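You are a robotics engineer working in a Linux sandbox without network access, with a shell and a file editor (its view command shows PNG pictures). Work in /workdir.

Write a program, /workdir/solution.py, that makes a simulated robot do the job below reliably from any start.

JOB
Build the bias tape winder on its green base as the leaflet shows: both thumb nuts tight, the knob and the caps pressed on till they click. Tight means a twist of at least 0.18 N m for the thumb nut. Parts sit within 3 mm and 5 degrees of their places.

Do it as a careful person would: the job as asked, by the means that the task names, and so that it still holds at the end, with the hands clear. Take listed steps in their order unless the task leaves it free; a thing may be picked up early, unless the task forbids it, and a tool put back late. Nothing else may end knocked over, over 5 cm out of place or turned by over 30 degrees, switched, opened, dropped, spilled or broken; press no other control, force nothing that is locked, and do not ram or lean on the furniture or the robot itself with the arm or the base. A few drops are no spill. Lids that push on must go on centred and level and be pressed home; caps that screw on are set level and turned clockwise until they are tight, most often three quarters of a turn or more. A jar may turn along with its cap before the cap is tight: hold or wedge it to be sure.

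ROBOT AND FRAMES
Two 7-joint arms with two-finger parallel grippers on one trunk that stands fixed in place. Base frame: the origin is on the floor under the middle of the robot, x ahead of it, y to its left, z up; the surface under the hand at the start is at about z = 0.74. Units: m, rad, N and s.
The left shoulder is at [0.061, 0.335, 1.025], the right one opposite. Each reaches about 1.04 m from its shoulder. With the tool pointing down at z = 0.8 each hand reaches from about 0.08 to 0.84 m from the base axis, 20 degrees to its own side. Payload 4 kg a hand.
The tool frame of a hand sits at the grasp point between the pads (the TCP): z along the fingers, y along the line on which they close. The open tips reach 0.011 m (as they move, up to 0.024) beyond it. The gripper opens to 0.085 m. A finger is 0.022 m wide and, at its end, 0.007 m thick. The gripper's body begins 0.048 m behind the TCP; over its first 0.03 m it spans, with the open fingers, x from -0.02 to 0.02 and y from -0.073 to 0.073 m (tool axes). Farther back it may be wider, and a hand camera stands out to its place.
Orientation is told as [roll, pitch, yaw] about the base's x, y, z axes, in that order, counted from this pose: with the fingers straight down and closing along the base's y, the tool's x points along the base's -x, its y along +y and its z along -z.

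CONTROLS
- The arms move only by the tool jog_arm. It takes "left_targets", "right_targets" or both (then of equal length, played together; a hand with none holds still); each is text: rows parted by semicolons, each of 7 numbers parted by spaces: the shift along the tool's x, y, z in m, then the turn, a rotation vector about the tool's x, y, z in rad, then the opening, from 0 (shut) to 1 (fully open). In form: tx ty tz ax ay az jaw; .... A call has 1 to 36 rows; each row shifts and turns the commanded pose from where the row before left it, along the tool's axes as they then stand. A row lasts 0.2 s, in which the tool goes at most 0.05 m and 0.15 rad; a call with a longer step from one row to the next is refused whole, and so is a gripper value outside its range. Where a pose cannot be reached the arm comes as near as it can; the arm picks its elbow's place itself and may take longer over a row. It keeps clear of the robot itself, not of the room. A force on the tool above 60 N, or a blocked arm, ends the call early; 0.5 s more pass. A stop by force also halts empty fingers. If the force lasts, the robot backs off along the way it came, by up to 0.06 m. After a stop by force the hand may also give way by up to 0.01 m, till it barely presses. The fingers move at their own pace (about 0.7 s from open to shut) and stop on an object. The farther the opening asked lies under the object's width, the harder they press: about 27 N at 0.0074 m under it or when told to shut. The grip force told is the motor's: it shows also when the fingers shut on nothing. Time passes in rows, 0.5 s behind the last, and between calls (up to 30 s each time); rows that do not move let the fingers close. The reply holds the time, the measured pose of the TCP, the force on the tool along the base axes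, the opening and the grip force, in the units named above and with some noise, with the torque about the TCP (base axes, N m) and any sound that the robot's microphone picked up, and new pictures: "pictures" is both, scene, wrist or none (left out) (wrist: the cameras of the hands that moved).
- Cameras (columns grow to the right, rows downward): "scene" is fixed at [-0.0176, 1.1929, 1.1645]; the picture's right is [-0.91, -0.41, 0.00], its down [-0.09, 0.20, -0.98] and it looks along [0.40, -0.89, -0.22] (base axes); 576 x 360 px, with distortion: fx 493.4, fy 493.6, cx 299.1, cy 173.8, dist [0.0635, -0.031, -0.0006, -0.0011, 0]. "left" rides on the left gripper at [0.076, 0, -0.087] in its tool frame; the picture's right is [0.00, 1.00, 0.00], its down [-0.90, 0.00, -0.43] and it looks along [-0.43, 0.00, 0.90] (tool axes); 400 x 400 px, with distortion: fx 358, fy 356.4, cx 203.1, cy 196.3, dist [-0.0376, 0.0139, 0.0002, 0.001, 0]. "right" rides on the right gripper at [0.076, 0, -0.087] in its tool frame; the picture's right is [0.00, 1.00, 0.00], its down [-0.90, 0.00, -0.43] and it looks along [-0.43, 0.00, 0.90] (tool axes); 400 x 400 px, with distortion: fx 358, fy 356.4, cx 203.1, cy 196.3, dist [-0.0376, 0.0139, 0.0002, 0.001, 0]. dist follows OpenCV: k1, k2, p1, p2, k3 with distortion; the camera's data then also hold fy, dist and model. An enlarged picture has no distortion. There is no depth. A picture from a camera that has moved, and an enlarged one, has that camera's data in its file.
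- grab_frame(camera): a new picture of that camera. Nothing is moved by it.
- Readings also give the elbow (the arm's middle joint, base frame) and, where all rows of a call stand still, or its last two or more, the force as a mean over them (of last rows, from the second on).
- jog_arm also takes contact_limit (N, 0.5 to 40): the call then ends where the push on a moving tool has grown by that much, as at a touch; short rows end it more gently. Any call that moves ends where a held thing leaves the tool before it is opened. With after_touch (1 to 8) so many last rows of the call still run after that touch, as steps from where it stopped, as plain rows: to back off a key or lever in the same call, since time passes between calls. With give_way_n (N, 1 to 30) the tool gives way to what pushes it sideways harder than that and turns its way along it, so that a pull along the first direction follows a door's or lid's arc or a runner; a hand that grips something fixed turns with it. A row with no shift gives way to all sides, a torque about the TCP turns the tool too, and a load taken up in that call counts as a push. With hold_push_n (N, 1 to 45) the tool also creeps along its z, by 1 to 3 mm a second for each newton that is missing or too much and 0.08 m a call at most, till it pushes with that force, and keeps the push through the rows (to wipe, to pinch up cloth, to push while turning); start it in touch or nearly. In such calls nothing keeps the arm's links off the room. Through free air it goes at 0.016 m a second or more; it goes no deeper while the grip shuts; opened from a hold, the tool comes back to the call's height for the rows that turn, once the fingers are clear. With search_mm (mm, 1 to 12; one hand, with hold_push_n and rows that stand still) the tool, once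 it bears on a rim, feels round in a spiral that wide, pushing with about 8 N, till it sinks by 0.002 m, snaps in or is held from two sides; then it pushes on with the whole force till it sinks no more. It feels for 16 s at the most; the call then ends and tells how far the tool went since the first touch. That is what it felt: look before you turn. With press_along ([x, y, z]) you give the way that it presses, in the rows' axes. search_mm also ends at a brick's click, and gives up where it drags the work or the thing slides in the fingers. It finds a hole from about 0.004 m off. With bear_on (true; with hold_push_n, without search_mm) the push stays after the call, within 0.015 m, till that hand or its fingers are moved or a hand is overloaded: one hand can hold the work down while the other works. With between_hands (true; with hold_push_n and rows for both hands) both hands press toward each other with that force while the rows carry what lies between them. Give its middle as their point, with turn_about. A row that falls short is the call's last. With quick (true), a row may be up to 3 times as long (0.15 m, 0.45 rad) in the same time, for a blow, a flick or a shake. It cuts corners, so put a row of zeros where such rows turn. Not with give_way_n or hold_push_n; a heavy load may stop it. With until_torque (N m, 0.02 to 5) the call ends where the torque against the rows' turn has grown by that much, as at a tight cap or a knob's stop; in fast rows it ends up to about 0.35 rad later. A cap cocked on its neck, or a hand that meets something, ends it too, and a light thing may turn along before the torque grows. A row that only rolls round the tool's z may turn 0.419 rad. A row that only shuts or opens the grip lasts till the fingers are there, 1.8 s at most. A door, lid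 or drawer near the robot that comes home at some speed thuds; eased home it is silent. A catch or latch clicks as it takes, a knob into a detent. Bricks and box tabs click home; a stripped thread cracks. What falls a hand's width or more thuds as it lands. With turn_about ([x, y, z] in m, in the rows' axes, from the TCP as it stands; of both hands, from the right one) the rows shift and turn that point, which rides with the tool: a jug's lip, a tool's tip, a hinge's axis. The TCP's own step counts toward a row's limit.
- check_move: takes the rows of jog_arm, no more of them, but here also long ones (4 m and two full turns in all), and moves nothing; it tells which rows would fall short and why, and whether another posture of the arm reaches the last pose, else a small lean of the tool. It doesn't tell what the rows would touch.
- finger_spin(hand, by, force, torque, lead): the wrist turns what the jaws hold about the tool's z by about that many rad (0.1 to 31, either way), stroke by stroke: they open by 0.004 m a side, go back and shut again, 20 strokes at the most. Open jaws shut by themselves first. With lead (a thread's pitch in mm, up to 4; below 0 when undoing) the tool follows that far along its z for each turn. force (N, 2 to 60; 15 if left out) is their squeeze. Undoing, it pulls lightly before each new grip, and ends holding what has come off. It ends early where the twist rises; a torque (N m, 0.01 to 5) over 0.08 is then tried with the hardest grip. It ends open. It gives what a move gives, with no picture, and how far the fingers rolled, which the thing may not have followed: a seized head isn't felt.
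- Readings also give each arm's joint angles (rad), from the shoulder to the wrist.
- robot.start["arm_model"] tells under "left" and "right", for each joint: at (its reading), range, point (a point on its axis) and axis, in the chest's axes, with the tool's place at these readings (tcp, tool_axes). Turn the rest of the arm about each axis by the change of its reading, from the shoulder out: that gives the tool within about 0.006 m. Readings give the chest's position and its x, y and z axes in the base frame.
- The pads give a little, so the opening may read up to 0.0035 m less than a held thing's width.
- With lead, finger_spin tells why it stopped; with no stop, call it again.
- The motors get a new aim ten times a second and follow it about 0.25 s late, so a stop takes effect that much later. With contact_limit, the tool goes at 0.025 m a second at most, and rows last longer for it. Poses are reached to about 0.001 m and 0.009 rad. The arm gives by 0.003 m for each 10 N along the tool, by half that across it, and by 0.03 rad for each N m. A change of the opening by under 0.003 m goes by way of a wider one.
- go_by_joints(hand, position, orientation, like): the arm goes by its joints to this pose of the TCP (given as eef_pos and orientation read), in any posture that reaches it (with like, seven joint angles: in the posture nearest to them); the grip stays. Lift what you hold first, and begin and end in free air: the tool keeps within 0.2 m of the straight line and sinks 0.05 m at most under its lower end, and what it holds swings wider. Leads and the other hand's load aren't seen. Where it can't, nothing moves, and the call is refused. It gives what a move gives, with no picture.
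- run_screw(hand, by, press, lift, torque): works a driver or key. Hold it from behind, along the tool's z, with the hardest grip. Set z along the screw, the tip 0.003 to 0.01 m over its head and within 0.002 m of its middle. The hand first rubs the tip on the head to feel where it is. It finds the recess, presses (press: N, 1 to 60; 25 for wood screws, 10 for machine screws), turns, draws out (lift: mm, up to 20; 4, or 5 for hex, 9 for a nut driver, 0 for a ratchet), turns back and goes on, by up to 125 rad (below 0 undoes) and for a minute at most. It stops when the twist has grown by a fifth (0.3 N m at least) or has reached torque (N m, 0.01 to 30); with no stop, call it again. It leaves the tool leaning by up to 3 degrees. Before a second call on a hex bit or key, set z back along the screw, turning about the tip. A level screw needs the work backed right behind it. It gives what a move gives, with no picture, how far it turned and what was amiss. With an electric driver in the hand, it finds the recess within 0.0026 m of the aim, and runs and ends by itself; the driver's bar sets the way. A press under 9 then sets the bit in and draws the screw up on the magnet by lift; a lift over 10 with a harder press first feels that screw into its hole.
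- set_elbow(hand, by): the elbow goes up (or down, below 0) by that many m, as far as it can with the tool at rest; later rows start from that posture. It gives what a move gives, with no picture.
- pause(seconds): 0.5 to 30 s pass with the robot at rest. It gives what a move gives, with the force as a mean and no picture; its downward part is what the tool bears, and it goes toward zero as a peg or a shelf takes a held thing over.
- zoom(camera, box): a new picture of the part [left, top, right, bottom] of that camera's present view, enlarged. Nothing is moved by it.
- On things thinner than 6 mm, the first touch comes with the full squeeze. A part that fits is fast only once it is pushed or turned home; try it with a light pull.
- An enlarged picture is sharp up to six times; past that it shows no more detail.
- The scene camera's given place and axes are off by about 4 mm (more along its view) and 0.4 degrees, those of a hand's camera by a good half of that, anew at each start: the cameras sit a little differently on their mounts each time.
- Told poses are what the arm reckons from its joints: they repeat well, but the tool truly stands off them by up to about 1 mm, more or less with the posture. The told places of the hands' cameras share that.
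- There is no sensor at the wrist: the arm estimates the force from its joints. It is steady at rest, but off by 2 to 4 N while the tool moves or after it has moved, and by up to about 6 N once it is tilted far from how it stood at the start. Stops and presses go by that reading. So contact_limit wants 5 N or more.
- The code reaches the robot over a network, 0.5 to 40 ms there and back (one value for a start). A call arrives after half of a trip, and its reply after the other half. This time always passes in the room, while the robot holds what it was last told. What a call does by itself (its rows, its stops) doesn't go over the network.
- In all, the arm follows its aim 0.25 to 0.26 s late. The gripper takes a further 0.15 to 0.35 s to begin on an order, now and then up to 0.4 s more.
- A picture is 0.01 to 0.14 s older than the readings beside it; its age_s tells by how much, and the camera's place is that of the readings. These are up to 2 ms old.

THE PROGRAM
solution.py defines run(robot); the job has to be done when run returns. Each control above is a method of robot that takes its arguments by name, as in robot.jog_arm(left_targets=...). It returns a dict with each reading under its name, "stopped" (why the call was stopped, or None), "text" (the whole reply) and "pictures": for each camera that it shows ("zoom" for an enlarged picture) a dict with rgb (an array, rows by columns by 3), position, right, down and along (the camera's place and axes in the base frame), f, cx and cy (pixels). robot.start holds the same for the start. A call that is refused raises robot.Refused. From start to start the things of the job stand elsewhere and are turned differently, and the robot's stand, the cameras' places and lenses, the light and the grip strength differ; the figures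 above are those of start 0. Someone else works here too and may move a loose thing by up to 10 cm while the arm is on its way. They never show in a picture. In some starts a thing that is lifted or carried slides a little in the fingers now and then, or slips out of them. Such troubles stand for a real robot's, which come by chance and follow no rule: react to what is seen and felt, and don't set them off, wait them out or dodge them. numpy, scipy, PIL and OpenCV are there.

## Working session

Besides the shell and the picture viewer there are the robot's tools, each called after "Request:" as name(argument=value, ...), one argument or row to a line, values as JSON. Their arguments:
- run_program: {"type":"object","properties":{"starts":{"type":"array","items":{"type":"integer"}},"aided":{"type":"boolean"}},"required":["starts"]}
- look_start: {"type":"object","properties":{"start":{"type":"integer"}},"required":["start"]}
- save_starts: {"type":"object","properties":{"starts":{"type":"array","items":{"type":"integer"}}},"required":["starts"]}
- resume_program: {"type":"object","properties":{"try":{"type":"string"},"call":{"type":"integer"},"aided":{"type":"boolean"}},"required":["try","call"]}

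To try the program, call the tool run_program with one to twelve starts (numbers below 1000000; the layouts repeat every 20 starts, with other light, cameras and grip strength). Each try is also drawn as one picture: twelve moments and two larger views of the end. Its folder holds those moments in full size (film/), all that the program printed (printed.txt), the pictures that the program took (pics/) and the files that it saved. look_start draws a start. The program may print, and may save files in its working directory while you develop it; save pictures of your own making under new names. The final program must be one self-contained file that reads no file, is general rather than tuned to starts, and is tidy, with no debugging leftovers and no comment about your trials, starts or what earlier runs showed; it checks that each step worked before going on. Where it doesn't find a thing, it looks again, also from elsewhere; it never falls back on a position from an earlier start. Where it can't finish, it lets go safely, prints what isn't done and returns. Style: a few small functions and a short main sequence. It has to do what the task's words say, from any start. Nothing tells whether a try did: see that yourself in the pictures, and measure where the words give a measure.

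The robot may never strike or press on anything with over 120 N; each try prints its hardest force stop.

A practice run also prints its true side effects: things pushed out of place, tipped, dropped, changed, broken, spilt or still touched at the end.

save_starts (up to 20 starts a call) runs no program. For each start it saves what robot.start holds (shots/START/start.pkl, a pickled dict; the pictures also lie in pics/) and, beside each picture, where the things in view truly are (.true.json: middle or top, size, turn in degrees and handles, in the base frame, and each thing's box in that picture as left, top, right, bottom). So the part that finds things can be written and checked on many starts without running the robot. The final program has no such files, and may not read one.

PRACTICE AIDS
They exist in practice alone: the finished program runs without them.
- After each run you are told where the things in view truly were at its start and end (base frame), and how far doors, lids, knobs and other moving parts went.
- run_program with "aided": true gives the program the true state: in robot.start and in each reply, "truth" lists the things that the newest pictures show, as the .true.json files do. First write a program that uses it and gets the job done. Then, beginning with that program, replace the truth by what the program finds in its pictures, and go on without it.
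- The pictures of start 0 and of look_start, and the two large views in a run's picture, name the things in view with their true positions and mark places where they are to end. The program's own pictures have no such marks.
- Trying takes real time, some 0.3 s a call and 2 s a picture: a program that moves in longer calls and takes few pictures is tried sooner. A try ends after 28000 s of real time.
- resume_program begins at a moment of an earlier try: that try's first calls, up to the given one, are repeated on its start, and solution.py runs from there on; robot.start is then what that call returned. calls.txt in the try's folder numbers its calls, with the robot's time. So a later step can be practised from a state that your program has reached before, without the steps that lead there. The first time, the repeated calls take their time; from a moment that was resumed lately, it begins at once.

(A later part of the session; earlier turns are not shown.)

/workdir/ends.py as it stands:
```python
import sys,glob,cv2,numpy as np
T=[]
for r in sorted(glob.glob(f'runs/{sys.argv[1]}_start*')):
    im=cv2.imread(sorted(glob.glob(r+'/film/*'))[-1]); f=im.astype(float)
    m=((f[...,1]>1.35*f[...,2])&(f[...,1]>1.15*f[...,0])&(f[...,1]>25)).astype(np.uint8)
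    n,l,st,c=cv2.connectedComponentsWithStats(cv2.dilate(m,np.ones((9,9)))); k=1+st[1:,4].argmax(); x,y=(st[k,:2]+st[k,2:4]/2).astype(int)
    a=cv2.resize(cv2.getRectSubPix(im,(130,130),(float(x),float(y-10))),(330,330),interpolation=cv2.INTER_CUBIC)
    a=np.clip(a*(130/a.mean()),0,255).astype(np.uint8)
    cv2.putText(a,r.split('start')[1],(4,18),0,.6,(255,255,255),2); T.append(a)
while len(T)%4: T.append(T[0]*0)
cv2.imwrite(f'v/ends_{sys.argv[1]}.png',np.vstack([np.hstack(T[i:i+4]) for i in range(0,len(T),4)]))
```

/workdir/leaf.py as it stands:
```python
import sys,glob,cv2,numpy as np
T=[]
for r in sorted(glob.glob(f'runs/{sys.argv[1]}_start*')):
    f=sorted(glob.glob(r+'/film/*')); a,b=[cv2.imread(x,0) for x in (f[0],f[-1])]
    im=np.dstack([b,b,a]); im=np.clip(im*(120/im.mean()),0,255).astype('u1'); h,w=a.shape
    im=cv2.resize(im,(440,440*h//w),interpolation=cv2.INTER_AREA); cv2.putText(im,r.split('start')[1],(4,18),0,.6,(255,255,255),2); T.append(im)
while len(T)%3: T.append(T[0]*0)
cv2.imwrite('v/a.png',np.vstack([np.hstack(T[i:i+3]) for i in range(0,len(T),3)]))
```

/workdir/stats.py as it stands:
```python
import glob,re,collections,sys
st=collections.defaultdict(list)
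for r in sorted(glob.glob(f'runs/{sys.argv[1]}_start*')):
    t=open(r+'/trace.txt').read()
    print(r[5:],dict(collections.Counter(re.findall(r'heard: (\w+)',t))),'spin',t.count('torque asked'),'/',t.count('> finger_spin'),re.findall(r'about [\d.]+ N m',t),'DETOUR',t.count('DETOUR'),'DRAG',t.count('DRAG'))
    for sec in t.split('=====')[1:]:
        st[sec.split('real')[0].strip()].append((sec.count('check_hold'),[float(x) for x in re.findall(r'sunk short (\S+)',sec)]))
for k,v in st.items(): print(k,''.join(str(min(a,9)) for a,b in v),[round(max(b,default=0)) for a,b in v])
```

Request:
run_program(
  starts=[158,160,161,163,164,165,166,167,168,169,170,171],
)

```text
start 158: the program ran to its end; ended at 993 s after 428 calls; force stops 0; side effects: none; picture: runs/038_start158/film.png
truly, at the start (base frame, m): thrust collar middle [0.366, -0.072, 0.745], turned 162.0 degrees; thrust collar middle [0.475, 0.227, 0.745], turned -42.0 degrees; thrust collar middle [0.346, 0.194, 0.745], turned 74.0 degrees; large gear middle [0.511, 0.14, 0.762], turned 169.0 degrees; idler gear middle [0.698, 0.18, 0.751], turned 28.0 degrees; small gear middle [0.421, 0.248, 0.762], turned 77.0 degrees; bridge pillar middle [0.613, 0.175, 0.756], turned -45.0 degrees; bridge pillar middle [0.548, 0.308, 0.756], turned 168.0 degrees; bridge plate middle [0.636, -0.126, 0.744], turned -83.0 degrees; crank arm middle [0.332, -0.306, 0.756], turned 121.0 degrees; lower reel flange middle [0.394, -0.508, 0.748], turned 53.0 degrees; reel core middle [0.429, -0.298, 0.752], turned 167.0 degrees; upper reel flange middle [0.561, -0.407, 0.748], turned -35.0 degrees; guide roller middle [0.656, -0.513, 0.756], turned 49.0 degrees; thumb nut middle [0.413, 0.075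, 0.748], turned 36.0 degrees; thumb nut middle [0.428, -0.075, 0.748], turned 161.0 degrees
truly, at the end (base frame, m): thrust collar middle [0.517, -0.093, 0.759], turned 164.0 degrees; thrust collar middle [0.517, -0.145, 0.759], turned -86.0 degrees; thrust collar middle [0.517, -0.017, 0.759], turned 45.0 degrees; large gear middle [0.517, -0.017, 0.787], turned 180.0 degrees; idler gear middle [0.517, -0.093, 0.775], turned -8.0 degrees; small gear middle [0.517, -0.145, 0.786], turned 88.0 degrees; bridge pillar middle [0.517, 0.058, 0.77], turned -60.0 degrees; bridge pillar middle [0.517, -0.227, 0.77], turned 87.0 degrees; bridge plate middle [0.517, -0.085, 0.791], turned -90.0 degrees; crank arm middle [0.517, -0.036, 0.813], turned -90.0 degrees; lower reel flange middle [0.517, -0.145, 0.805], turned 88.0 degrees; reel core middle [0.517, -0.145, 0.813], turned -177.0 degrees; upper reel flange middle [0.517, -0.145, 0.834], turned -3.0 degrees; guide roller middle [0.473, -0.192, 0.81], turned 65.0 degrees; thumb nut middle [0.517, 0.058, 0.803], turned 42.0 degrees; thumb nut middle [0.517, -0.227, 0.803], turned 132.0 degrees
the winder is built

start 160: the program ran to its end; ended at 1034 s after 440 calls; force stops 0; side effects: none; picture: runs/038_start160/film.png
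truly, at the start (base frame, m): thrust collar middle [0.398, 0.368, 0.745], turned -70.0 degrees; thrust collar middle [0.737, 0.205, 0.745], turned -124.0 degrees; thrust collar middle [0.36, 0.06, 0.745], turned -48.0 degrees; large gear middle [0.463, 0.217, 0.762], turned 104.0 degrees; idler gear middle [0.637, 0.156, 0.751], turned 45.0 degrees; small gear middle [0.337, 0.358, 0.762], turned -146.0 degrees; bridge pillar middle [0.343, 0.264, 0.756], turned 44.0 degrees; bridge pillar middle [0.549, 0.171, 0.756], turned -128.0 degrees; bridge plate middle [0.613, -0.08, 0.744], turned 61.0 degrees; crank arm middle [0.353, -0.031, 0.756], turned 52.0 degrees; lower reel flange middle [0.663, -0.414, 0.748], turned -167.0 degrees; reel core middle [0.611, -0.294, 0.752], turned -103.0 degrees; upper reel flange middle [0.463, -0.312, 0.748], turned 12.0 degrees; guide roller middle [0.379, -0.307, 0.756], turned 17.0 degrees; thumb nut middle [0.322, 0.131, 0.748], turned -155.0 degrees; thumb nut middle [0.336, -0.149, 0.748], turned 147.0 degrees
truly, at the end (base frame, m): thrust collar middle [0.467, -0.043, 0.759], turned -113.0 degrees; thrust collar middle [0.467, -0.095, 0.759], turned -168.0 degrees; thrust collar middle [0.467, 0.033, 0.759], turned -65.0 degrees; large gear middle [0.467, 0.033, 0.787], turned 91.0 degrees; idler gear middle [0.467, -0.043, 0.775], turned 23.0 degrees; small gear middle [0.467, -0.095, 0.786], turned 96.0 degrees; bridge pillar middle [0.467, -0.177, 0.77], turned -16.0 degrees; bridge pillar middle [0.467, 0.108, 0.77], turned -130.0 degrees; bridge plate middle [0.467, -0.034, 0.791], turned -90.0 degrees; crank arm middle [0.467, 0.014, 0.813], turned -89.0 degrees; lower reel flange middle [0.467, -0.095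, 0.805], turned -84.0 degrees; reel core middle [0.466, -0.095, 0.813], turned -74.0 degrees; upper reel flange middle [0.467, -0.095, 0.834], turned 41.0 degrees; guide roller middle [0.423, -0.142, 0.81], turned 47.0 degrees; thumb nut middle [0.467, 0.108, 0.803], turned 160.0 degrees; crank knob middle [0.468, -0.012, 0.827], turned -120.0 degrees
the winder is built

start 161: the program ran to its end; ended at 994 s after 432 calls; force stops 0; side effects: none; picture: runs/038_start161/film.png
truly, at the start (base frame, m): thrust collar middle [0.571, 0.299, 0.745], turned 136.0 degrees; thrust collar middle [0.532, 0.356, 0.745], turned -104.0 degrees; thrust collar middle [0.511, 0.309, 0.745], turned -58.0 degrees; large gear middle [0.414, 0.181, 0.762], turned 73.0 degrees; idler gear middle [0.564, 0.182, 0.751], turned -3.0 degrees; small gear middle [0.311, 0.221, 0.762], turned 8.0 degrees; bridge pillar middle [0.398, 0.31, 0.756], turned -42.0 degrees; bridge pillar middle [0.647, 0.132, 0.756], turned 133.0 degrees; bridge plate middle [0.605, -0.059, 0.744], turned -90.0 degrees; crank arm middle [0.347, -0.076, 0.756], turned 157.0 degrees; lower reel flange middle [0.375, -0.28, 0.748], turned 24.0 degrees; reel core middle [0.535, -0.349, 0.752], turned -11.0 degrees; upper reel flange middle [0.643, -0.42, 0.748], turned 153.0 degrees; guide roller middle [0.584, -0.325, 0.756], turned -178.0 degrees; thumb nut middle [0.325, 0.03, 0.748], turned -131.0 degrees; thumb nut middle [0.543, 0.101, 0.748], turned -77.0 degrees
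truly, at the end (base frame, m): thrust collar middle [0.467, 0.033, 0.759], turned 105.0 degrees; thrust collar middle [0.467, -0.095, 0.759], turned -150.0 degrees; thrust collar middle [0.467, -0.043, 0.759], turned -87.0 degrees; large gear middle [0.467, 0.033, 0.787], turned 92.0 degrees; idler gear middle [0.467, -0.043, 0.775], turned -25.0 degrees; small gear middle [0.467, -0.095, 0.786], turned 1.0 degrees; bridge pillar middle [0.467, -0.177, 0.77], turned -87.0 degrees; bridge pillar middle [0.467, 0.108, 0.77], turned 135.0 degrees; bridge plate middle [0.467, -0.035, 0.791], turned -90.0 degrees; crank arm middle [0.468, 0.014, 0.813], turned -88.0 degrees; lower reel flange middle [0.468, -0.095, 0.805], turned 91.0 degrees; reel core middle [0.468, -0.095, 0.813], turned 29.0 degrees; upper reel flange middle [0.467, -0.095, 0.834], turned -164.0 degrees; guide roller middle [0.423, -0.142, 0.81], turned 165.0 degrees; thumb nut middle [0.467, -0.177, 0.803], turned 166.0 degrees; thumb nut middle [0.467, 0.108, 0.803], turned -107.0 degrees
the winder is built

start 163: the program ran to its end; ended at 1049 s after 453 calls; force stops 0; side effects: none; picture: runs/038_start163/film.png
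truly, at the start (base frame, m): thrust collar middle [0.473, 0.428, 0.745], turned 169.0 degrees; thrust collar middle [0.382, 0.242, 0.745], turned -126.0 degrees; thrust collar middle [0.741, 0.422, 0.745], turned 162.0 degrees; large gear middle [0.538, 0.313, 0.762], turned -53.0 degrees; idler gear middle [0.684, 0.317, 0.751], turned -89.0 degrees; small gear middle [0.614, 0.466, 0.762], turned 39.0 degrees; bridge pillar middle [0.437, 0.181, 0.756], turned 80.0 degrees; bridge pillar middle [0.365, 0.337, 0.756], turned 95.0 degrees; bridge plate middle [0.688, 0.049, 0.744], turned -80.0 degrees; crank arm middle [0.391, -0.086, 0.756], turned -171.0 degrees; lower reel flange middle [0.431, -0.293, 0.748], turned -150.0 degrees; reel core middle [0.463, -0.185, 0.752], turned -53.0 degrees; upper reel flange middle [0.698, -0.197, 0.748], turned 169.0 degrees; guide roller middle [0.571, -0.233, 0.756], turned 178.0 degrees; thumb nut middle [0.369, 0.294, 0.748], turned 0.0 degrees; thumb nut middle [0.412, 0.033, 0.748], turned -139.0 degrees
truly, at the end (base frame, m): thrust collar middle [0.517, 0.057, 0.759], turned 168.0 degrees; thrust collar middle [0.517, 0.133, 0.759], turned -138.0 degrees; thrust collar middle [0.517, 0.005, 0.759], turned 102.0 degrees; large gear middle [0.517, 0.133, 0.787], turned -91.0 degrees; idler gear middle [0.517, 0.057, 0.775], turned -121.0 degrees; small gear middle [0.517, 0.005, 0.786], turned -2.0 degrees; bridge pillar middle [0.517, 0.208, 0.77], turned -10.0 degrees; bridge pillar middle [0.517, -0.077, 0.77], turned 67.0 degrees; bridge plate middle [0.517, 0.066, 0.791], turned -90.0 degrees; crank arm middle [0.517, 0.114, 0.813], turned -91.0 degrees; lower reel flange middle [0.517, 0.005, 0.805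], turned -92.0 degrees; reel core middle [0.517, 0.005, 0.813], turned -37.0 degrees; upper reel flange middle [0.517, 0.005, 0.834], turned -162.0 degrees; guide roller middle [0.473, -0.042, 0.81], turned -166.0 degrees; thumb nut middle [0.517, -0.077, 0.803], turned -60.0 degrees; thumb nut middle [0.517, 0.208, 0.803], turned 165.0 degrees
the thrust collar is not where it was; looking for it
the winder is built

start 164: the program ran to its end; ended at 1416 s after 585 calls; force stops 0; side effects: none; picture: runs/038_start164/film.png
truly, at the start (base frame, m): thrust collar middle [0.464, 0.483, 0.745], turned -110.0 degrees; thrust collar middle [0.36, 0.491, 0.745], turned 32.0 degrees; thrust collar middle [0.516, 0.463, 0.745], turned 30.0 degrees; large gear middle [0.493, 0.33, 0.762], turned 88.0 degrees; idler gear middle [0.668, 0.215, 0.751], turned 89.0 degrees; small gear middle [0.407, 0.203, 0.762], turned -109.0 degrees; bridge pillar middle [0.404, 0.274, 0.756], turned 179.0 degrees; bridge pillar middle [0.687, 0.344, 0.756], turned 73.0 degrees; bridge plate middle [0.716, -0.203, 0.744], turned 89.0 degrees; crank arm middle [0.412, 0.027, 0.756], turned 104.0 degrees; lower reel flange middle [0.46, -0.215, 0.748], turned -91.0 degrees; reel core middle [0.653, 0.036, 0.752], turned -167.0 degrees; upper reel flange middle [0.622, -0.235, 0.748], turned -83.0 degrees; guide roller middle [0.466, -0.123, 0.756], turned 30.0 degrees; thumb nut middle [0.364, 0.135, 0.748], turned 26.0 degrees; thumb nut middle [0.359, -0.068, 0.748], turned -35.0 degrees
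truly, at the end (base frame, m): thrust collar middle [0.517, 0.057, 0.759], turned -154.0 degrees; thrust collar middle [0.517, 0.005, 0.759], turned -46.0 degrees; thrust collar middle [0.517, 0.133, 0.759], turned -17.0 degrees; large gear middle [0.517, 0.133, 0.787], turned 91.0 degrees; idler gear middle [0.517, 0.057, 0.775], turned 74.0 degrees; small gear middle [0.517, 0.005, 0.786], turned -89.0 degrees; bridge pillar middle [0.517, -0.077, 0.77], turned 134.0 degrees; bridge pillar middle [0.517, 0.208, 0.77], turned 59.0 degrees; bridge plate middle [0.517, 0.065, 0.791], turned -90.0 degrees; crank arm middle [0.517, 0.114, 0.813], turned -89.0 degrees; lower reel flange middle [0.517, 0.005, 0.805], turned -89.0 degrees; reel core middle [0.517, 0.005, 0.813], turned 177.0 degrees; upper reel flange middle [0.517, 0.005, 0.834], turned -54.0 degrees; guide roller middle [0.473, -0.042, 0.81], turned 134.0 degrees; thumb nut middle [0.517, -0.077, 0.803], turned -3.0 degrees; thumb nut middle [0.517, 0.208, 0.803], turned -9.0 degrees
a part has slipped out of the left hand; looking for it
the thrust collar is not where it was; looking for it
a part has slipped out of the left hand; looking for it
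the winder is built

start 165: the program ran to its end; ended at 1068 s after 464 calls; force stops 0; side effects: none; picture: runs/038_start165/film.png
truly, at the start (base frame, m): thrust collar middle [0.26, 0.012, 0.745], turned 104.0 degrees; thrust collar middle [0.231, 0.128, 0.745], turned 88.0 degrees; thrust collar middle [0.276, -0.064, 0.745], turned 85.0 degrees; large gear middle [0.367, 0.143, 0.762], turned -105.0 degrees; idler gear middle [0.51, 0.155, 0.751], turned -138.0 degrees; small gear middle [0.626, 0.22, 0.762], turned 161.0 degrees; bridge pillar middle [0.286, 0.104, 0.756], turned 86.0 degrees; bridge pillar middle [0.398, 0.303, 0.756], turned -156.0 degrees; bridge plate middle [0.608, -0.035, 0.744], turned -89.0 degrees; crank arm middle [0.259, -0.144, 0.756], turned -80.0 degrees; lower reel flange middle [0.476, -0.493, 0.748], turned 150.0 degrees; reel core middle [0.465, -0.327, 0.752], turned 162.0 degrees; upper reel flange middle [0.338, -0.336, 0.748], turned 180.0 degrees; guide roller middle [0.31, -0.192, 0.756], turned 25.0 degrees; thumb nut middle [0.332, -0.054, 0.748], turned -98.0 degrees; thumb nut middle [0.518, -0.062, 0.748], turned 151.0 degrees
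truly, at the end (base frame, m): large gear middle [0.417, -0.017, 0.787], turned -88.0 degrees; idler gear middle [0.417, -0.093, 0.775], turned -172.0 degrees; small gear middle [0.417, -0.145, 0.786], turned 89.0 degrees; bridge pillar middle [0.417, 0.058, 0.77], turned 75.0 degrees; bridge pillar middle [0.417, -0.227, 0.77], turned 166.0 degrees; bridge plate middle [0.416, -0.084, 0.791], turned -90.0 degrees; crank arm middle [0.418, -0.036, 0.813], turned -88.0 degrees; lower reel flange middle [0.417, -0.145, 0.805], turned 179.0 degrees; reel core middle [0.417, -0.145, 0.813], turned -169.0 degrees; upper reel flange middle [0.417, -0.145, 0.834], turned 177.0 degrees; guide roller middle [0.373, -0.192, 0.81], turned 70.0 degrees; thumb nut middle [0.417, -0.227, 0.803], turned -128.0 degrees; thumb nut middle [0.417, 0.058, 0.803], turned -170.0 degrees; crank knob middle [0.419, -0.062, 0.827], turned -40.0 degrees; axle cap middle [0.417, -0.145, 0.851], turned -77.0 degrees; axle cap middle [0.417, -0.017, 0.819], turned -115.0 degrees
the cap is not where it was; looking for it
the winder is built

start 166: the program ran to its end; ended at 1220 s after 503 calls; force stops 0; side effects: none; picture: runs/038_start166/film.png
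truly, at the start (base frame, m): thrust collar middle [0.493, 0.452, 0.745], turned -18.0 degrees; thrust collar middle [0.436, 0.365, 0.745], turned 143.0 degrees; thrust collar middle [0.374, 0.137, 0.745], turned -171.0 degrees; large gear middle [0.42, 0.22, 0.762], turned 101.0 degrees; idler gear middle [0.647, 0.264, 0.751], turned -102.0 degrees; small gear middle [0.572, 0.37, 0.762], turned -37.0 degrees; bridge pillar middle [0.754, 0.29, 0.756], turned 111.0 degrees; bridge pillar middle [0.512, 0.238, 0.756], turned 52.0 degrees; bridge plate middle [0.648, -0.019, 0.744], turned -87.0 degrees; crank arm middle [0.341, -0.081, 0.756], turned 138.0 degrees; lower reel flange middle [0.476, -0.243, 0.748], turned -92.0 degrees; reel core middle [0.497, -0.341, 0.752], turned 24.0 degrees; upper reel flange middle [0.678, -0.333, 0.748], turned 37.0 degrees; guide roller middle [0.569, -0.203, 0.756], turned 41.0 degrees; thumb nut middle [0.368, 0.423, 0.748], turned -6.0 degrees; thumb nut middle [0.393, 0.083, 0.748], turned -79.0 degrees
truly, at the end (base frame, m): thrust collar middle [0.517, 0.006, 0.759], turned -62.0 degrees; thrust collar middle [0.517, -0.045, 0.759], turned 91.0 degrees; thrust collar middle [0.517, 0.083, 0.759], turned 175.0 degrees; large gear middle [0.517, 0.083, 0.787], turned 90.0 degrees; idler gear middle [0.517, 0.007, 0.775], turned -139.0 degrees; small gear middle [0.517, -0.045, 0.786], turned -91.0 degrees; bridge pillar middle [0.517, -0.127, 0.77], turned 80.0 degrees; bridge pillar middle [0.517, 0.158, 0.77], turned 39.0 degrees; bridge plate middle [0.517, 0.016, 0.791], turned -90.0 degrees; crank arm middle [0.517, 0.064, 0.813], turned -90.0 degrees; lower reel flange middle [0.517, -0.045, 0.805], turned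 -91.0 degrees; reel core middle [0.517, -0.045, 0.813], turned 54.0 degrees; upper reel flange middle [0.517, -0.045, 0.834], turned 66.0 degrees; guide roller middle [0.473, -0.092, 0.81], turned 57.0 degrees; thumb nut middle [0.517, -0.127, 0.803], turned -44.0 degrees; thumb nut middle [0.517, 0.158, 0.803], turned -112.0 degrees
a part has slipped out of the left hand; looking for it
the fingers met something at the bridge plate; looking for it
the winder is built

start 167: the program ran to its end; ended at 1041 s after 457 calls; force stops 0; side effects: none; picture: runs/038_start167/film.png
truly, at the start (base frame, m): thrust collar middle [0.395, 0.439, 0.745], turned 162.0 degrees; thrust collar middle [0.314, 0.5, 0.745], turned -164.0 degrees; thrust collar middle [0.341, 0.292, 0.745], turned 29.0 degrees; large gear middle [0.441, 0.329, 0.762], turned 99.0 degrees; idler gear middle [0.649, 0.424, 0.751], turned -106.0 degrees; small gear middle [0.542, 0.382, 0.762], turned -180.0 degrees; bridge pillar middle [0.574, 0.291, 0.756], turned -149.0 degrees; bridge pillar middle [0.563, 0.106, 0.756], turned 168.0 degrees; bridge plate middle [0.661, 0.061, 0.744], turned 83.0 degrees; crank arm middle [0.355, 0.035, 0.756], turned -3.0 degrees; lower reel flange middle [0.377, -0.26, 0.748], turned -25.0 degrees; reel core middle [0.501, -0.155, 0.752], turned 103.0 degrees; upper reel flange middle [0.626, -0.175, 0.748], turned -159.0 degrees; guide roller middle [0.522, -0.312, 0.756], turned -35.0 degrees; thumb nut middle [0.351, 0.356, 0.748], turned 145.0 degrees; thumb nut middle [0.56, -0.007, 0.748], turned 76.0 degrees
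truly, at the end (base frame, m): thrust collar middle [0.467, 0.183, 0.759], turned 117.0 degrees; thrust collar middle [0.467, 0.107, 0.759], turned -163.0 degrees; thrust collar middle [0.467, 0.055, 0.759], turned 0.0 degrees; large gear middle [0.467, 0.183, 0.787], turned 91.0 degrees; idler gear middle [0.467, 0.107, 0.775], turned -139.0 degrees; small gear middle [0.467, 0.055, 0.786], turned 180.0 degrees; bridge pillar middle [0.467, 0.258, 0.77], turned -166.0 degrees; bridge pillar middle [0.467, -0.027, 0.77], turned 166.0 degrees; bridge plate middle [0.466, 0.116, 0.791], turned -90.0 degrees; crank arm middle [0.467, 0.164, 0.813], turned -89.0 degrees; lower reel flange middle [0.467, 0.055, 0.805], turned 0.0 degrees; reel core middle [0.467, 0.054, 0.813], turned 115.0 degrees; upper reel flange middle [0.467, 0.055, 0.834], turned -130.0 degrees; guide roller middle [0.423, 0.008, 0.81], turned -37.0 degrees; thumb nut middle [0.467, -0.027, 0.803], turned 101.0 degrees; thumb nut middle [0.467, 0.258, 0.803], turned 66.0 degrees
the fingers missed the thrust collar; looking for it
the winder is built

start 168: the program ran to its end; ended at 972 s after 417 calls; force stops 0; side effects: none; picture: runs/038_start168/film.png
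truly, at the start (base frame, m): thrust collar middle [0.74, 0.428, 0.745], turned 149.0 degrees; thrust collar middle [0.489, 0.366, 0.745], turned 44.0 degrees; thrust collar middle [0.728, 0.089, 0.745], turned -4.0 degrees; large gear middle [0.483, 0.282, 0.762], turned 85.0 degrees; idler gear middle [0.833, 0.305, 0.751], turned 47.0 degrees; small gear middle [0.579, 0.31, 0.762], turned -53.0 degrees; bridge pillar middle [0.537, 0.443, 0.756], turned 178.0 degrees; bridge pillar middle [0.679, 0.267, 0.756], turned -50.0 degrees; bridge plate middle [0.667, 0.002, 0.744], turned -94.0 degrees; crank arm middle [0.432, -0.051, 0.756], turned -149.0 degrees; lower reel flange middle [0.493, -0.362, 0.748], turned 13.0 degrees; reel core middle [0.815, -0.355, 0.752], turned -63.0 degrees; upper reel flange middle [0.76, -0.164, 0.748], turned 92.0 degrees; guide roller middle [0.69, -0.251, 0.756], turned 39.0 degrees; thumb nut middle [0.648, 0.388, 0.748], turned 160.0 degrees; thumb nut middle [0.432, 0.12, 0.748], turned 63.0 degrees
truly, at the end (base frame, m): thrust collar middle [0.567, 0.007, 0.759], turned 103.0 degrees; thrust collar middle [0.567, 0.083, 0.759], turned 14.0 degrees; thrust collar middle [0.567, -0.045, 0.759], turned -16.0 degrees; large gear middle [0.567, 0.083, 0.787], turned 91.0 degrees; idler gear middle [0.567, 0.007, 0.775], turned -8.0 degrees; small gear middle [0.567, -0.045, 0.786], turned -90.0 degrees; bridge pillar middle [0.567, -0.127, 0.77], turned 158.0 degrees; bridge pillar middle [0.567, 0.158, 0.77], turned -67.0 degrees; bridge plate middle [0.567, 0.016, 0.791], turned -90.0 degrees; crank arm middle [0.567, 0.064, 0.813], turned -89.0 degrees; lower reel flange middle [0.567, -0.045, 0.805], turned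 90.0 degrees; reel core middle [0.568, -0.046, 0.813], turned -34.0 degrees; upper reel flange middle [0.567, -0.045, 0.834], turned 110.0 degrees; guide roller middle [0.523, -0.092, 0.81], turned 54.0 degrees; thumb nut middle [0.567, 0.158, 0.803], turned 119.0 degrees; thumb nut middle [0.567, -0.127, 0.803], turned 5.0 degrees
the winder is built

start 169: the program ran to its end; ended at 1304 s after 553 calls; force stops 0; side effects: none; picture: runs/038_start169/film.png
truly, at the start (base frame, m): thrust collar middle [0.713, 0.406, 0.745], turned 82.0 degrees; thrust collar middle [0.561, 0.369, 0.745], turned 136.0 degrees; thrust collar middle [0.467, 0.39, 0.745], turned 155.0 degrees; large gear middle [0.441, 0.278, 0.762], turned -77.0 degrees; idler gear middle [0.58, 0.275, 0.751], turned 54.0 degrees; small gear middle [0.395, 0.402, 0.762], turned 138.0 degrees; bridge pillar middle [0.312, 0.101, 0.756], turned 3.0 degrees; bridge pillar middle [0.467, 0.438, 0.756], turned 16.0 degrees; bridge plate middle [0.653, 0.013, 0.744], turned -99.0 degrees; crank arm middle [0.371, 0.011, 0.756], turned 115.0 degrees; lower reel flange middle [0.488, -0.227, 0.748], turned -102.0 degrees; reel core middle [0.468, -0.347, 0.752], turned -14.0 degrees; upper reel flange middle [0.672, -0.361, 0.748], turned 33.0 degrees; guide roller middle [0.702, -0.247, 0.756], turned -63.0 degrees; thumb nut middle [0.337, 0.291, 0.748], turned -28.0 degrees; thumb nut middle [0.359, 0.124, 0.748], turned -92.0 degrees
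truly, at the end (base frame, m): thrust collar middle [0.467, 0.007, 0.759], turned 34.0 degrees; thrust collar middle [0.467, 0.083, 0.759], turned 97.0 degrees; thrust collar middle [0.467, -0.045, 0.759], turned 120.0 degrees; large gear middle [0.467, 0.083, 0.787], turned -90.0 degrees; idler gear middle [0.467, 0.007, 0.775], turned 25.0 degrees; small gear middle [0.467, -0.045, 0.786], turned 89.0 degrees; bridge pillar middle [0.467, 0.158, 0.77], turned 3.0 degrees; bridge plate middle [0.467, 0.016, 0.791], turned -90.0 degrees; crank arm middle [0.467, 0.064, 0.813], turned -90.0 degrees; lower reel flange middle [0.467, -0.044, 0.805], turned -91.0 degrees; reel core middle [0.467, -0.044, 0.813], turned 26.0 degrees; upper reel flange middle [0.467, -0.045, 0.834], turned 79.0 degrees; guide roller middle [0.423, -0.092, 0.81], turned -34.0 degrees; thumb nut middle [0.467, 0.158, 0.803], turned -119.0 degrees; crank knob middle [0.467, 0.038, 0.827], turned 79.0 degrees; axle cap middle [0.467, 0.083, 0.819], turned -35.0 degrees
a part has slipped out of the left hand; looking for it
a part has slipped out of the left hand; looking for it
a part has slipped out of the right hand; looking for it
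the winder is built

start 170: the program ran to its end; ended at 1182 s after 499 calls; force stops 0; side effects: none; picture: runs/038_start170/film.png
truly, at the start (base frame, m): thrust collar middle [0.346, 0.29, 0.745], turned 179.0 degrees; thrust collar middle [0.616, -0.119, 0.745], turned 60.0 degrees; thrust collar middle [0.385, 0.282, 0.745], turned 60.0 degrees; large gear middle [0.553, 0.163, 0.762], turned 141.0 degrees; idler gear middle [0.685, 0.168, 0.751], turned -55.0 degrees; small gear middle [0.442, 0.289, 0.762], turned -95.0 degrees; bridge pillar middle [0.346, 0.095, 0.756], turned -25.0 degrees; bridge pillar middle [0.506, 0.26, 0.756], turned -48.0 degrees; bridge plate middle [0.686, -0.077, 0.744], turned -90.0 degrees; crank arm middle [0.41, -0.084, 0.756], turned -11.0 degrees; lower reel flange middle [0.43, -0.383, 0.748], turned 86.0 degrees; reel core middle [0.41, -0.513, 0.752], turned 71.0 degrees; upper reel flange middle [0.573, -0.388, 0.748], turned -122.0 degrees; guide roller middle [0.557, -0.282, 0.756], turned 159.0 degrees; thumb nut middle [0.425, -0.142, 0.748], turned -2.0 degrees; thumb nut middle [0.406, 0.102, 0.748], turned -67.0 degrees
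truly, at the end (base frame, m): thrust collar middle [0.517, -0.145, 0.759], turned 132.0 degrees; thrust collar middle [0.517, -0.017, 0.759], turned 74.0 degrees; thrust collar middle [0.517, -0.093, 0.759], turned 31.0 degrees; large gear middle [0.517, -0.017, 0.787], turned 90.0 degrees; idler gear middle [0.517, -0.093, 0.775], turned -90.0 degrees; small gear middle [0.517, -0.145, 0.786], turned -91.0 degrees; bridge pillar middle [0.517, -0.227, 0.77], turned -84.0 degrees; bridge pillar middle [0.517, 0.058, 0.77], turned -77.0 degrees; bridge plate middle [0.517, -0.084, 0.791], turned -90.0 degrees; crank arm middle [0.517, -0.036, 0.813], turned -90.0 degrees; lower reel flange middle [0.517, -0.145, 0.805], turned 90.0 degrees; reel core middle [0.518, -0.145, 0.813], turned 114.0 degrees; upper reel flange middle [0.517, -0.145, 0.834], turned -92.0 degrees; guide roller middle [0.473, -0.192, 0.81], turned -129.0 degrees; thumb nut middle [0.517, 0.058, 0.803], turned -104.0 degrees; crank knob middle [0.517, -0.062, 0.827], turned -128.0 degrees
a part has slipped out of the right hand; looking for it
the winder is built

start 171: the program ran to its end; ended at 992 s after 431 calls; force stops 0; side effects: none; picture: runs/038_start171/film.png
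truly, at the start (base frame, m): thrust collar middle [0.4, 0.266, 0.745], turned -16.0 degrees; thrust collar middle [0.45, 0.477, 0.745], turned 161.0 degrees; thrust collar middle [0.655, 0.413, 0.745], turned -169.0 degrees; large gear middle [0.424, 0.365, 0.762], turned 159.0 degrees; idler gear middle [0.757, 0.376, 0.751], turned 92.0 degrees; small gear middle [0.61, 0.215, 0.762], turned 74.0 degrees; bridge pillar middle [0.337, 0.221, 0.756], turned 128.0 degrees; bridge pillar middle [0.642, 0.303, 0.756], turned -9.0 degrees; bridge plate middle [0.706, 0.077, 0.744], turned 102.0 degrees; crank arm middle [0.421, 0.125, 0.756], turned 87.0 degrees; lower reel flange middle [0.463, -0.155, 0.748], turned 42.0 degrees; reel core middle [0.46, -0.277, 0.752], turned 105.0 degrees; upper reel flange middle [0.617, -0.266, 0.748], turned 70.0 degrees; guide roller middle [0.683, -0.154, 0.756], turned -155.0 degrees; thumb nut middle [0.617, 0.116, 0.748], turned 176.0 degrees; thumb nut middle [0.592, -0.009, 0.748], turned -177.0 degrees
truly, at the end (base frame, m): thrust collar middle [0.517, 0.005, 0.759], turned -44.0 degrees; thrust collar middle [0.517, 0.057, 0.759], turned 118.0 degrees; thrust collar middle [0.517, 0.133, 0.759], turned 163.0 degrees; large gear middle [0.517, 0.133, 0.787], turned 90.0 degrees; idler gear middle [0.517, 0.057, 0.775], turned 41.0 degrees; small gear middle [0.517, 0.005, 0.786], turned 90.0 degrees; bridge pillar middle [0.517, -0.077, 0.77], turned 101.0 degrees; bridge pillar middle [0.517, 0.208, 0.77], turned -24.0 degrees; bridge plate middle [0.517, 0.066, 0.791], turned -90.0 degrees; crank arm middle [0.517, 0.114, 0.813], turned -90.0 degrees; lower reel flange middle [0.518, 0.005, 0.805], turned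 90.0 degrees; reel core middle [0.518, 0.005, 0.813], turned 135.0 degrees; upper reel flange middle [0.517, 0.005, 0.834], turned 100.0 degrees; guide roller middle [0.473, -0.042, 0.81], turned -138.0 degrees; thumb nut middle [0.517, 0.208, 0.803], turned 112.0 degrees; crank knob middle [0.517, 0.088, 0.827], turned -72.0 degrees
the winder is built
```

```bash
cd /workdir && python stats.py 038 | head -12; python ends.py 038; python leaf.py 038; grep -h finger_spin runs/038_start16[0-3]/trace.txt | sed 's/.*fingers rolled//' | cut -c1-330; grep -h "heard" runs/03[458]_start*/trace.txt | sed 's/.*heard://' | sort | uniq -c; grep -h -A12 "===== 15" runs/038_start*/trace.txt | grep "sunk" | awk '{print $NF}' | tr '\n' ' '; ls runs/038_start160; head -c 900 runs/038_start160/calls.txt; df -h /workdir | tail -1
```

```text
038_start158 {'snap': 3} spin 2 / 2 [] DETOUR 0 DRAG 0
038_start160 {'snap': 3} spin 2 / 2 [] DETOUR 0 DRAG 0
038_start161 {'snap': 3} spin 2 / 2 [] DETOUR 0 DRAG 0
038_start163 {'snap': 3} spin 2 / 2 [] DETOUR 0 DRAG 0
038_start164 {'snap': 3} spin 2 / 2 [] DETOUR 2 DRAG 0
038_start165 {'snap': 3} spin 2 / 2 [] DETOUR 0 DRAG 0
038_start166 {'snap': 3} spin 2 / 2 [] DETOUR 0 DRAG 0
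038_start167 {'snap': 3} spin 2 / 2 [] DETOUR 0 DRAG 0
038_start168 {'snap': 3} spin 2 / 2 [] DETOUR 0 DRAG 0
038_start169 {'snap': 3} spin 2 / 2 [] DETOUR 1 DRAG 0
038_start170 {'snap': 3} spin 2 / 2 [] DETOUR 1 DRAG 0
038_start171 {'snap': 3} spin 2 / 2 [] DETOUR 0 DRAG 0
: 0.0 | strokes: 2 | stopped: the twist at the wrist rose to the torque asked for
: 0.017 | strokes: 2 | stopped: the twist at the wrist rose to the torque asked for
: 0.017 | strokes: 2 | stopped: the twist at the wrist rose to the torque asked for
: 0.035 | strokes: 2 | stopped: the twist at the wrist rose to the torque asked for
: 0.0 | strokes: 2 | stopped: the twist at the wrist rose to the torque asked for
: 0.017 | strokes: 2 | stopped: the twist at the wrist rose to the torque asked for
    108  snap
1.90 2.70 2.20 1.90 2.90 2.40 2.50 1.80 1.90 1.50 2.80 2.30 calls.txt
film
film.png
log.pkl
pics
printed.txt
solution.py
states.pkl
trace.txt
1 7.9 s go_by_joints
2 15.6 s go_by_joints
3 19.9 s jog_arm
4 20.9 s jog_arm
5 20.9 s zoom
6 22.8 s jog_arm
7 23.7 s jog_arm
8 23.7 s zoom
9 25.7 s jog_arm
10 26.6 s jog_arm
11 26.6 s zoom
12 28.3 s jog_arm
13 29.2 s jog_arm
14 29.3 s zoom
15 31.8 s jog_arm
16 33.4 s jog_arm
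17 33.4 s zoom
18 36.6 s jog_arm
19 37.7 s jog_arm
20 37.7 s zoom
21 38.4 s jog_arm
22 44.0 s jog_arm
23 45.1 s jog_arm
24 45.1 s zoom
25 48.1 s jog_arm
26 52.8 s jog_arm
27 54.4 s jog_arm
28 58.8 s jog_arm
29 59.7 s jog_arm
30 59.7 s zoom
31 62.2 s jog_arm
32 63.9 s jog_arm
33 63.9 s zoom
34 66.4 s jog_arm
35 68.0 s jog_arm
36 68.0 s zoom
37 69.8 s jog_arm
38 70.7 s jog_arm
39 70.7 s zoom
40 73.8 s jog_arm
41 75.0 s jog_arm
42 75.0 s zoom
43 75.7 s jog_arm
44 81.2 s jog_arm
45 82.4 s jog_arm
46 82.4 s zoom
47 113.1 s jog_arm
48 114.6 s jog_arm
49 116.3 s jog_arm
50 116.3 s zoom
51 119.6 s jog_arm
52 120.9 s jog_arm
/dev/vda        252G   12G   70G  15% /
```

View /workdir/v/ends_038.png

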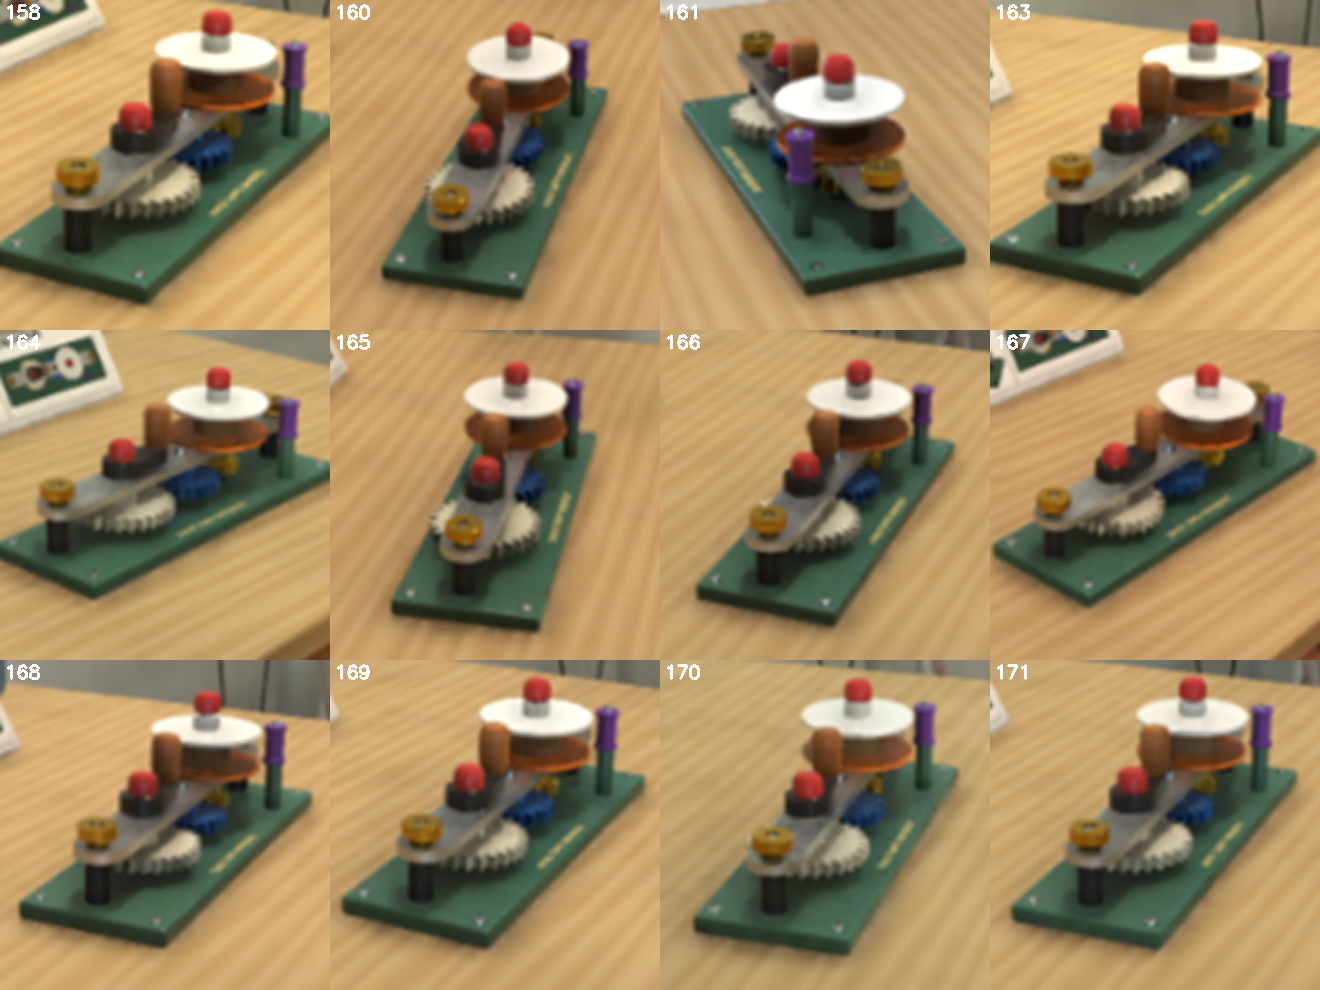

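View /workdir/v/a.png

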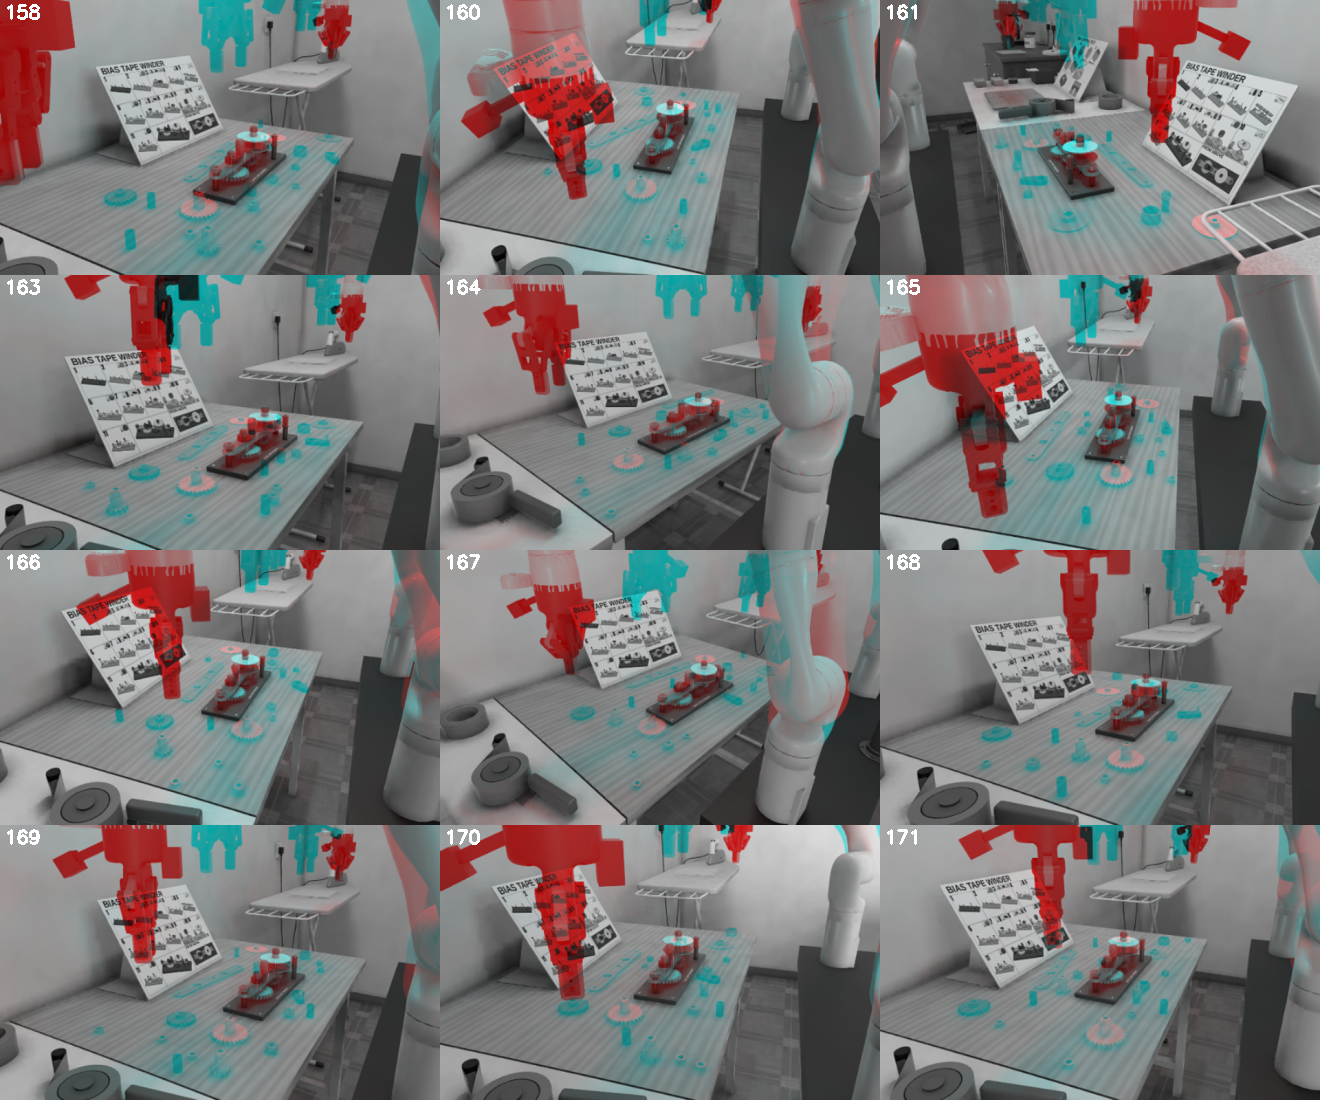

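```bash
cd /workdir && cp -r src src_v7 && cat src/p*.py > solution.py && python -c "import solution" && grep -n -i "open(\|pickle\|truth\|debug\|trial\|start [0-9]\|earlier" solution.py; grep -n "#" solution.py | grep -v -- "-----" | cut -c1-150; wc -l solution.py
```

```text
394:# Leeways: how far a pose may be shifted along, and turned about, each axis.
400:FROM_AFAR = (2.5, 2, 1.5, 1, 0.7, 0.4, 0.25)  # how far off an edge is looked for, round by round (mm)
458:    tip: float             # height of the fingertips over the part's foot
459:    waist: float = 0       # height at which they can hold it from the side, if they can
461:    ways: int = 24         # from how many sides
470:    topples: tuple = ()    # the tilts at which it can lie once it has fallen over (degrees)
471:    symmetry: int = 0      # how often in a turn it looks the same; 0 if it is round
472:    reversible: bool = False  # whether it is the same upside down
474:    frail: bool = False    # whether a firm grip would crush it
481:FURNITURE = Kind("furniture")  # beyond the two ends of the table
503:# The surest to tell come first: what has been found is blotted out before the next kind is looked for.
512:    at: tuple              # None for the pin of the crank
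514:    gates: tuple           # the tops of the pins that the part goes over
516:    driver: Kind = None    # the part that it has to be in step with,
517:    ratio: float = 1       # and how far it turns with that
543:    seat: Seat = None      # where it has been mounted
556:TABLE_TOP = (-0.448, -0.197), (0.464, 0.42)  # two corners, in the axes of the base that is screwed to it
748:# A hand's pose has its z up along the fingers and its x away from the camera.
784:        self.kit = None    # the pose of the base as this arm measures it
785:        self.held = None   # the pose of a part in the hand
786:        self.misses = []   # the poses in which the hand has gone for a part and not got it
787:        self.fence = 1.0   # the x beyond which the hand must not swing or turn
953:PALM = 0.048          # from the TCP
954:FINGER_ROOM = 0.011   # how much wider than a part the fingers open
955:ROOMY = 2             # the effort up to which a hand has room to spare
956:FAIR = 6              # the cost up to which a plan is good enough to look no further
957:HOPELESS = 9          # the cost from which a plan is not worth trying
969:    grip: np.ndarray      # the pose of the hand in the part's axes
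970:    goal: np.ndarray      # the pose of the part in the base's axes
971:    drop: float           # how far over the goal the part is let go
1138:OVERVIEW = [(-0.07, 0.08), (-0.07, 0.33), (0.16, 0.33), (0.14, 0.08)]  # from the base, each arm to its own side
1295:TOUCH = 9          # N
1296:LIGHT = 1.8        # N: the lightest grip that holds a part
1297:LIFT = 0.05        # clears every loose part, wherever it has been put
1299:NUDGES = [(0, 0), (0, 0), (1.5, 0), (-1.5, 0), (0, 1.5), (0, -1.5), (3, 0), (-3, 0)]  # mm
1525:THREAD = 7.8 * MM            # how far a nut goes down its stud
1526:LEAD = 1.25 * MM / TURN      # and how far with each rad
1527:ROLL, STROKE = 0.4, 11       # rad in a row, rows in a stroke
1528:FIRM = 21                    # N: such a grip slips on a nut only once it is tight, and spares the thread
1529:TIGHT = 0.2                  # N m
1626 solution.py
```

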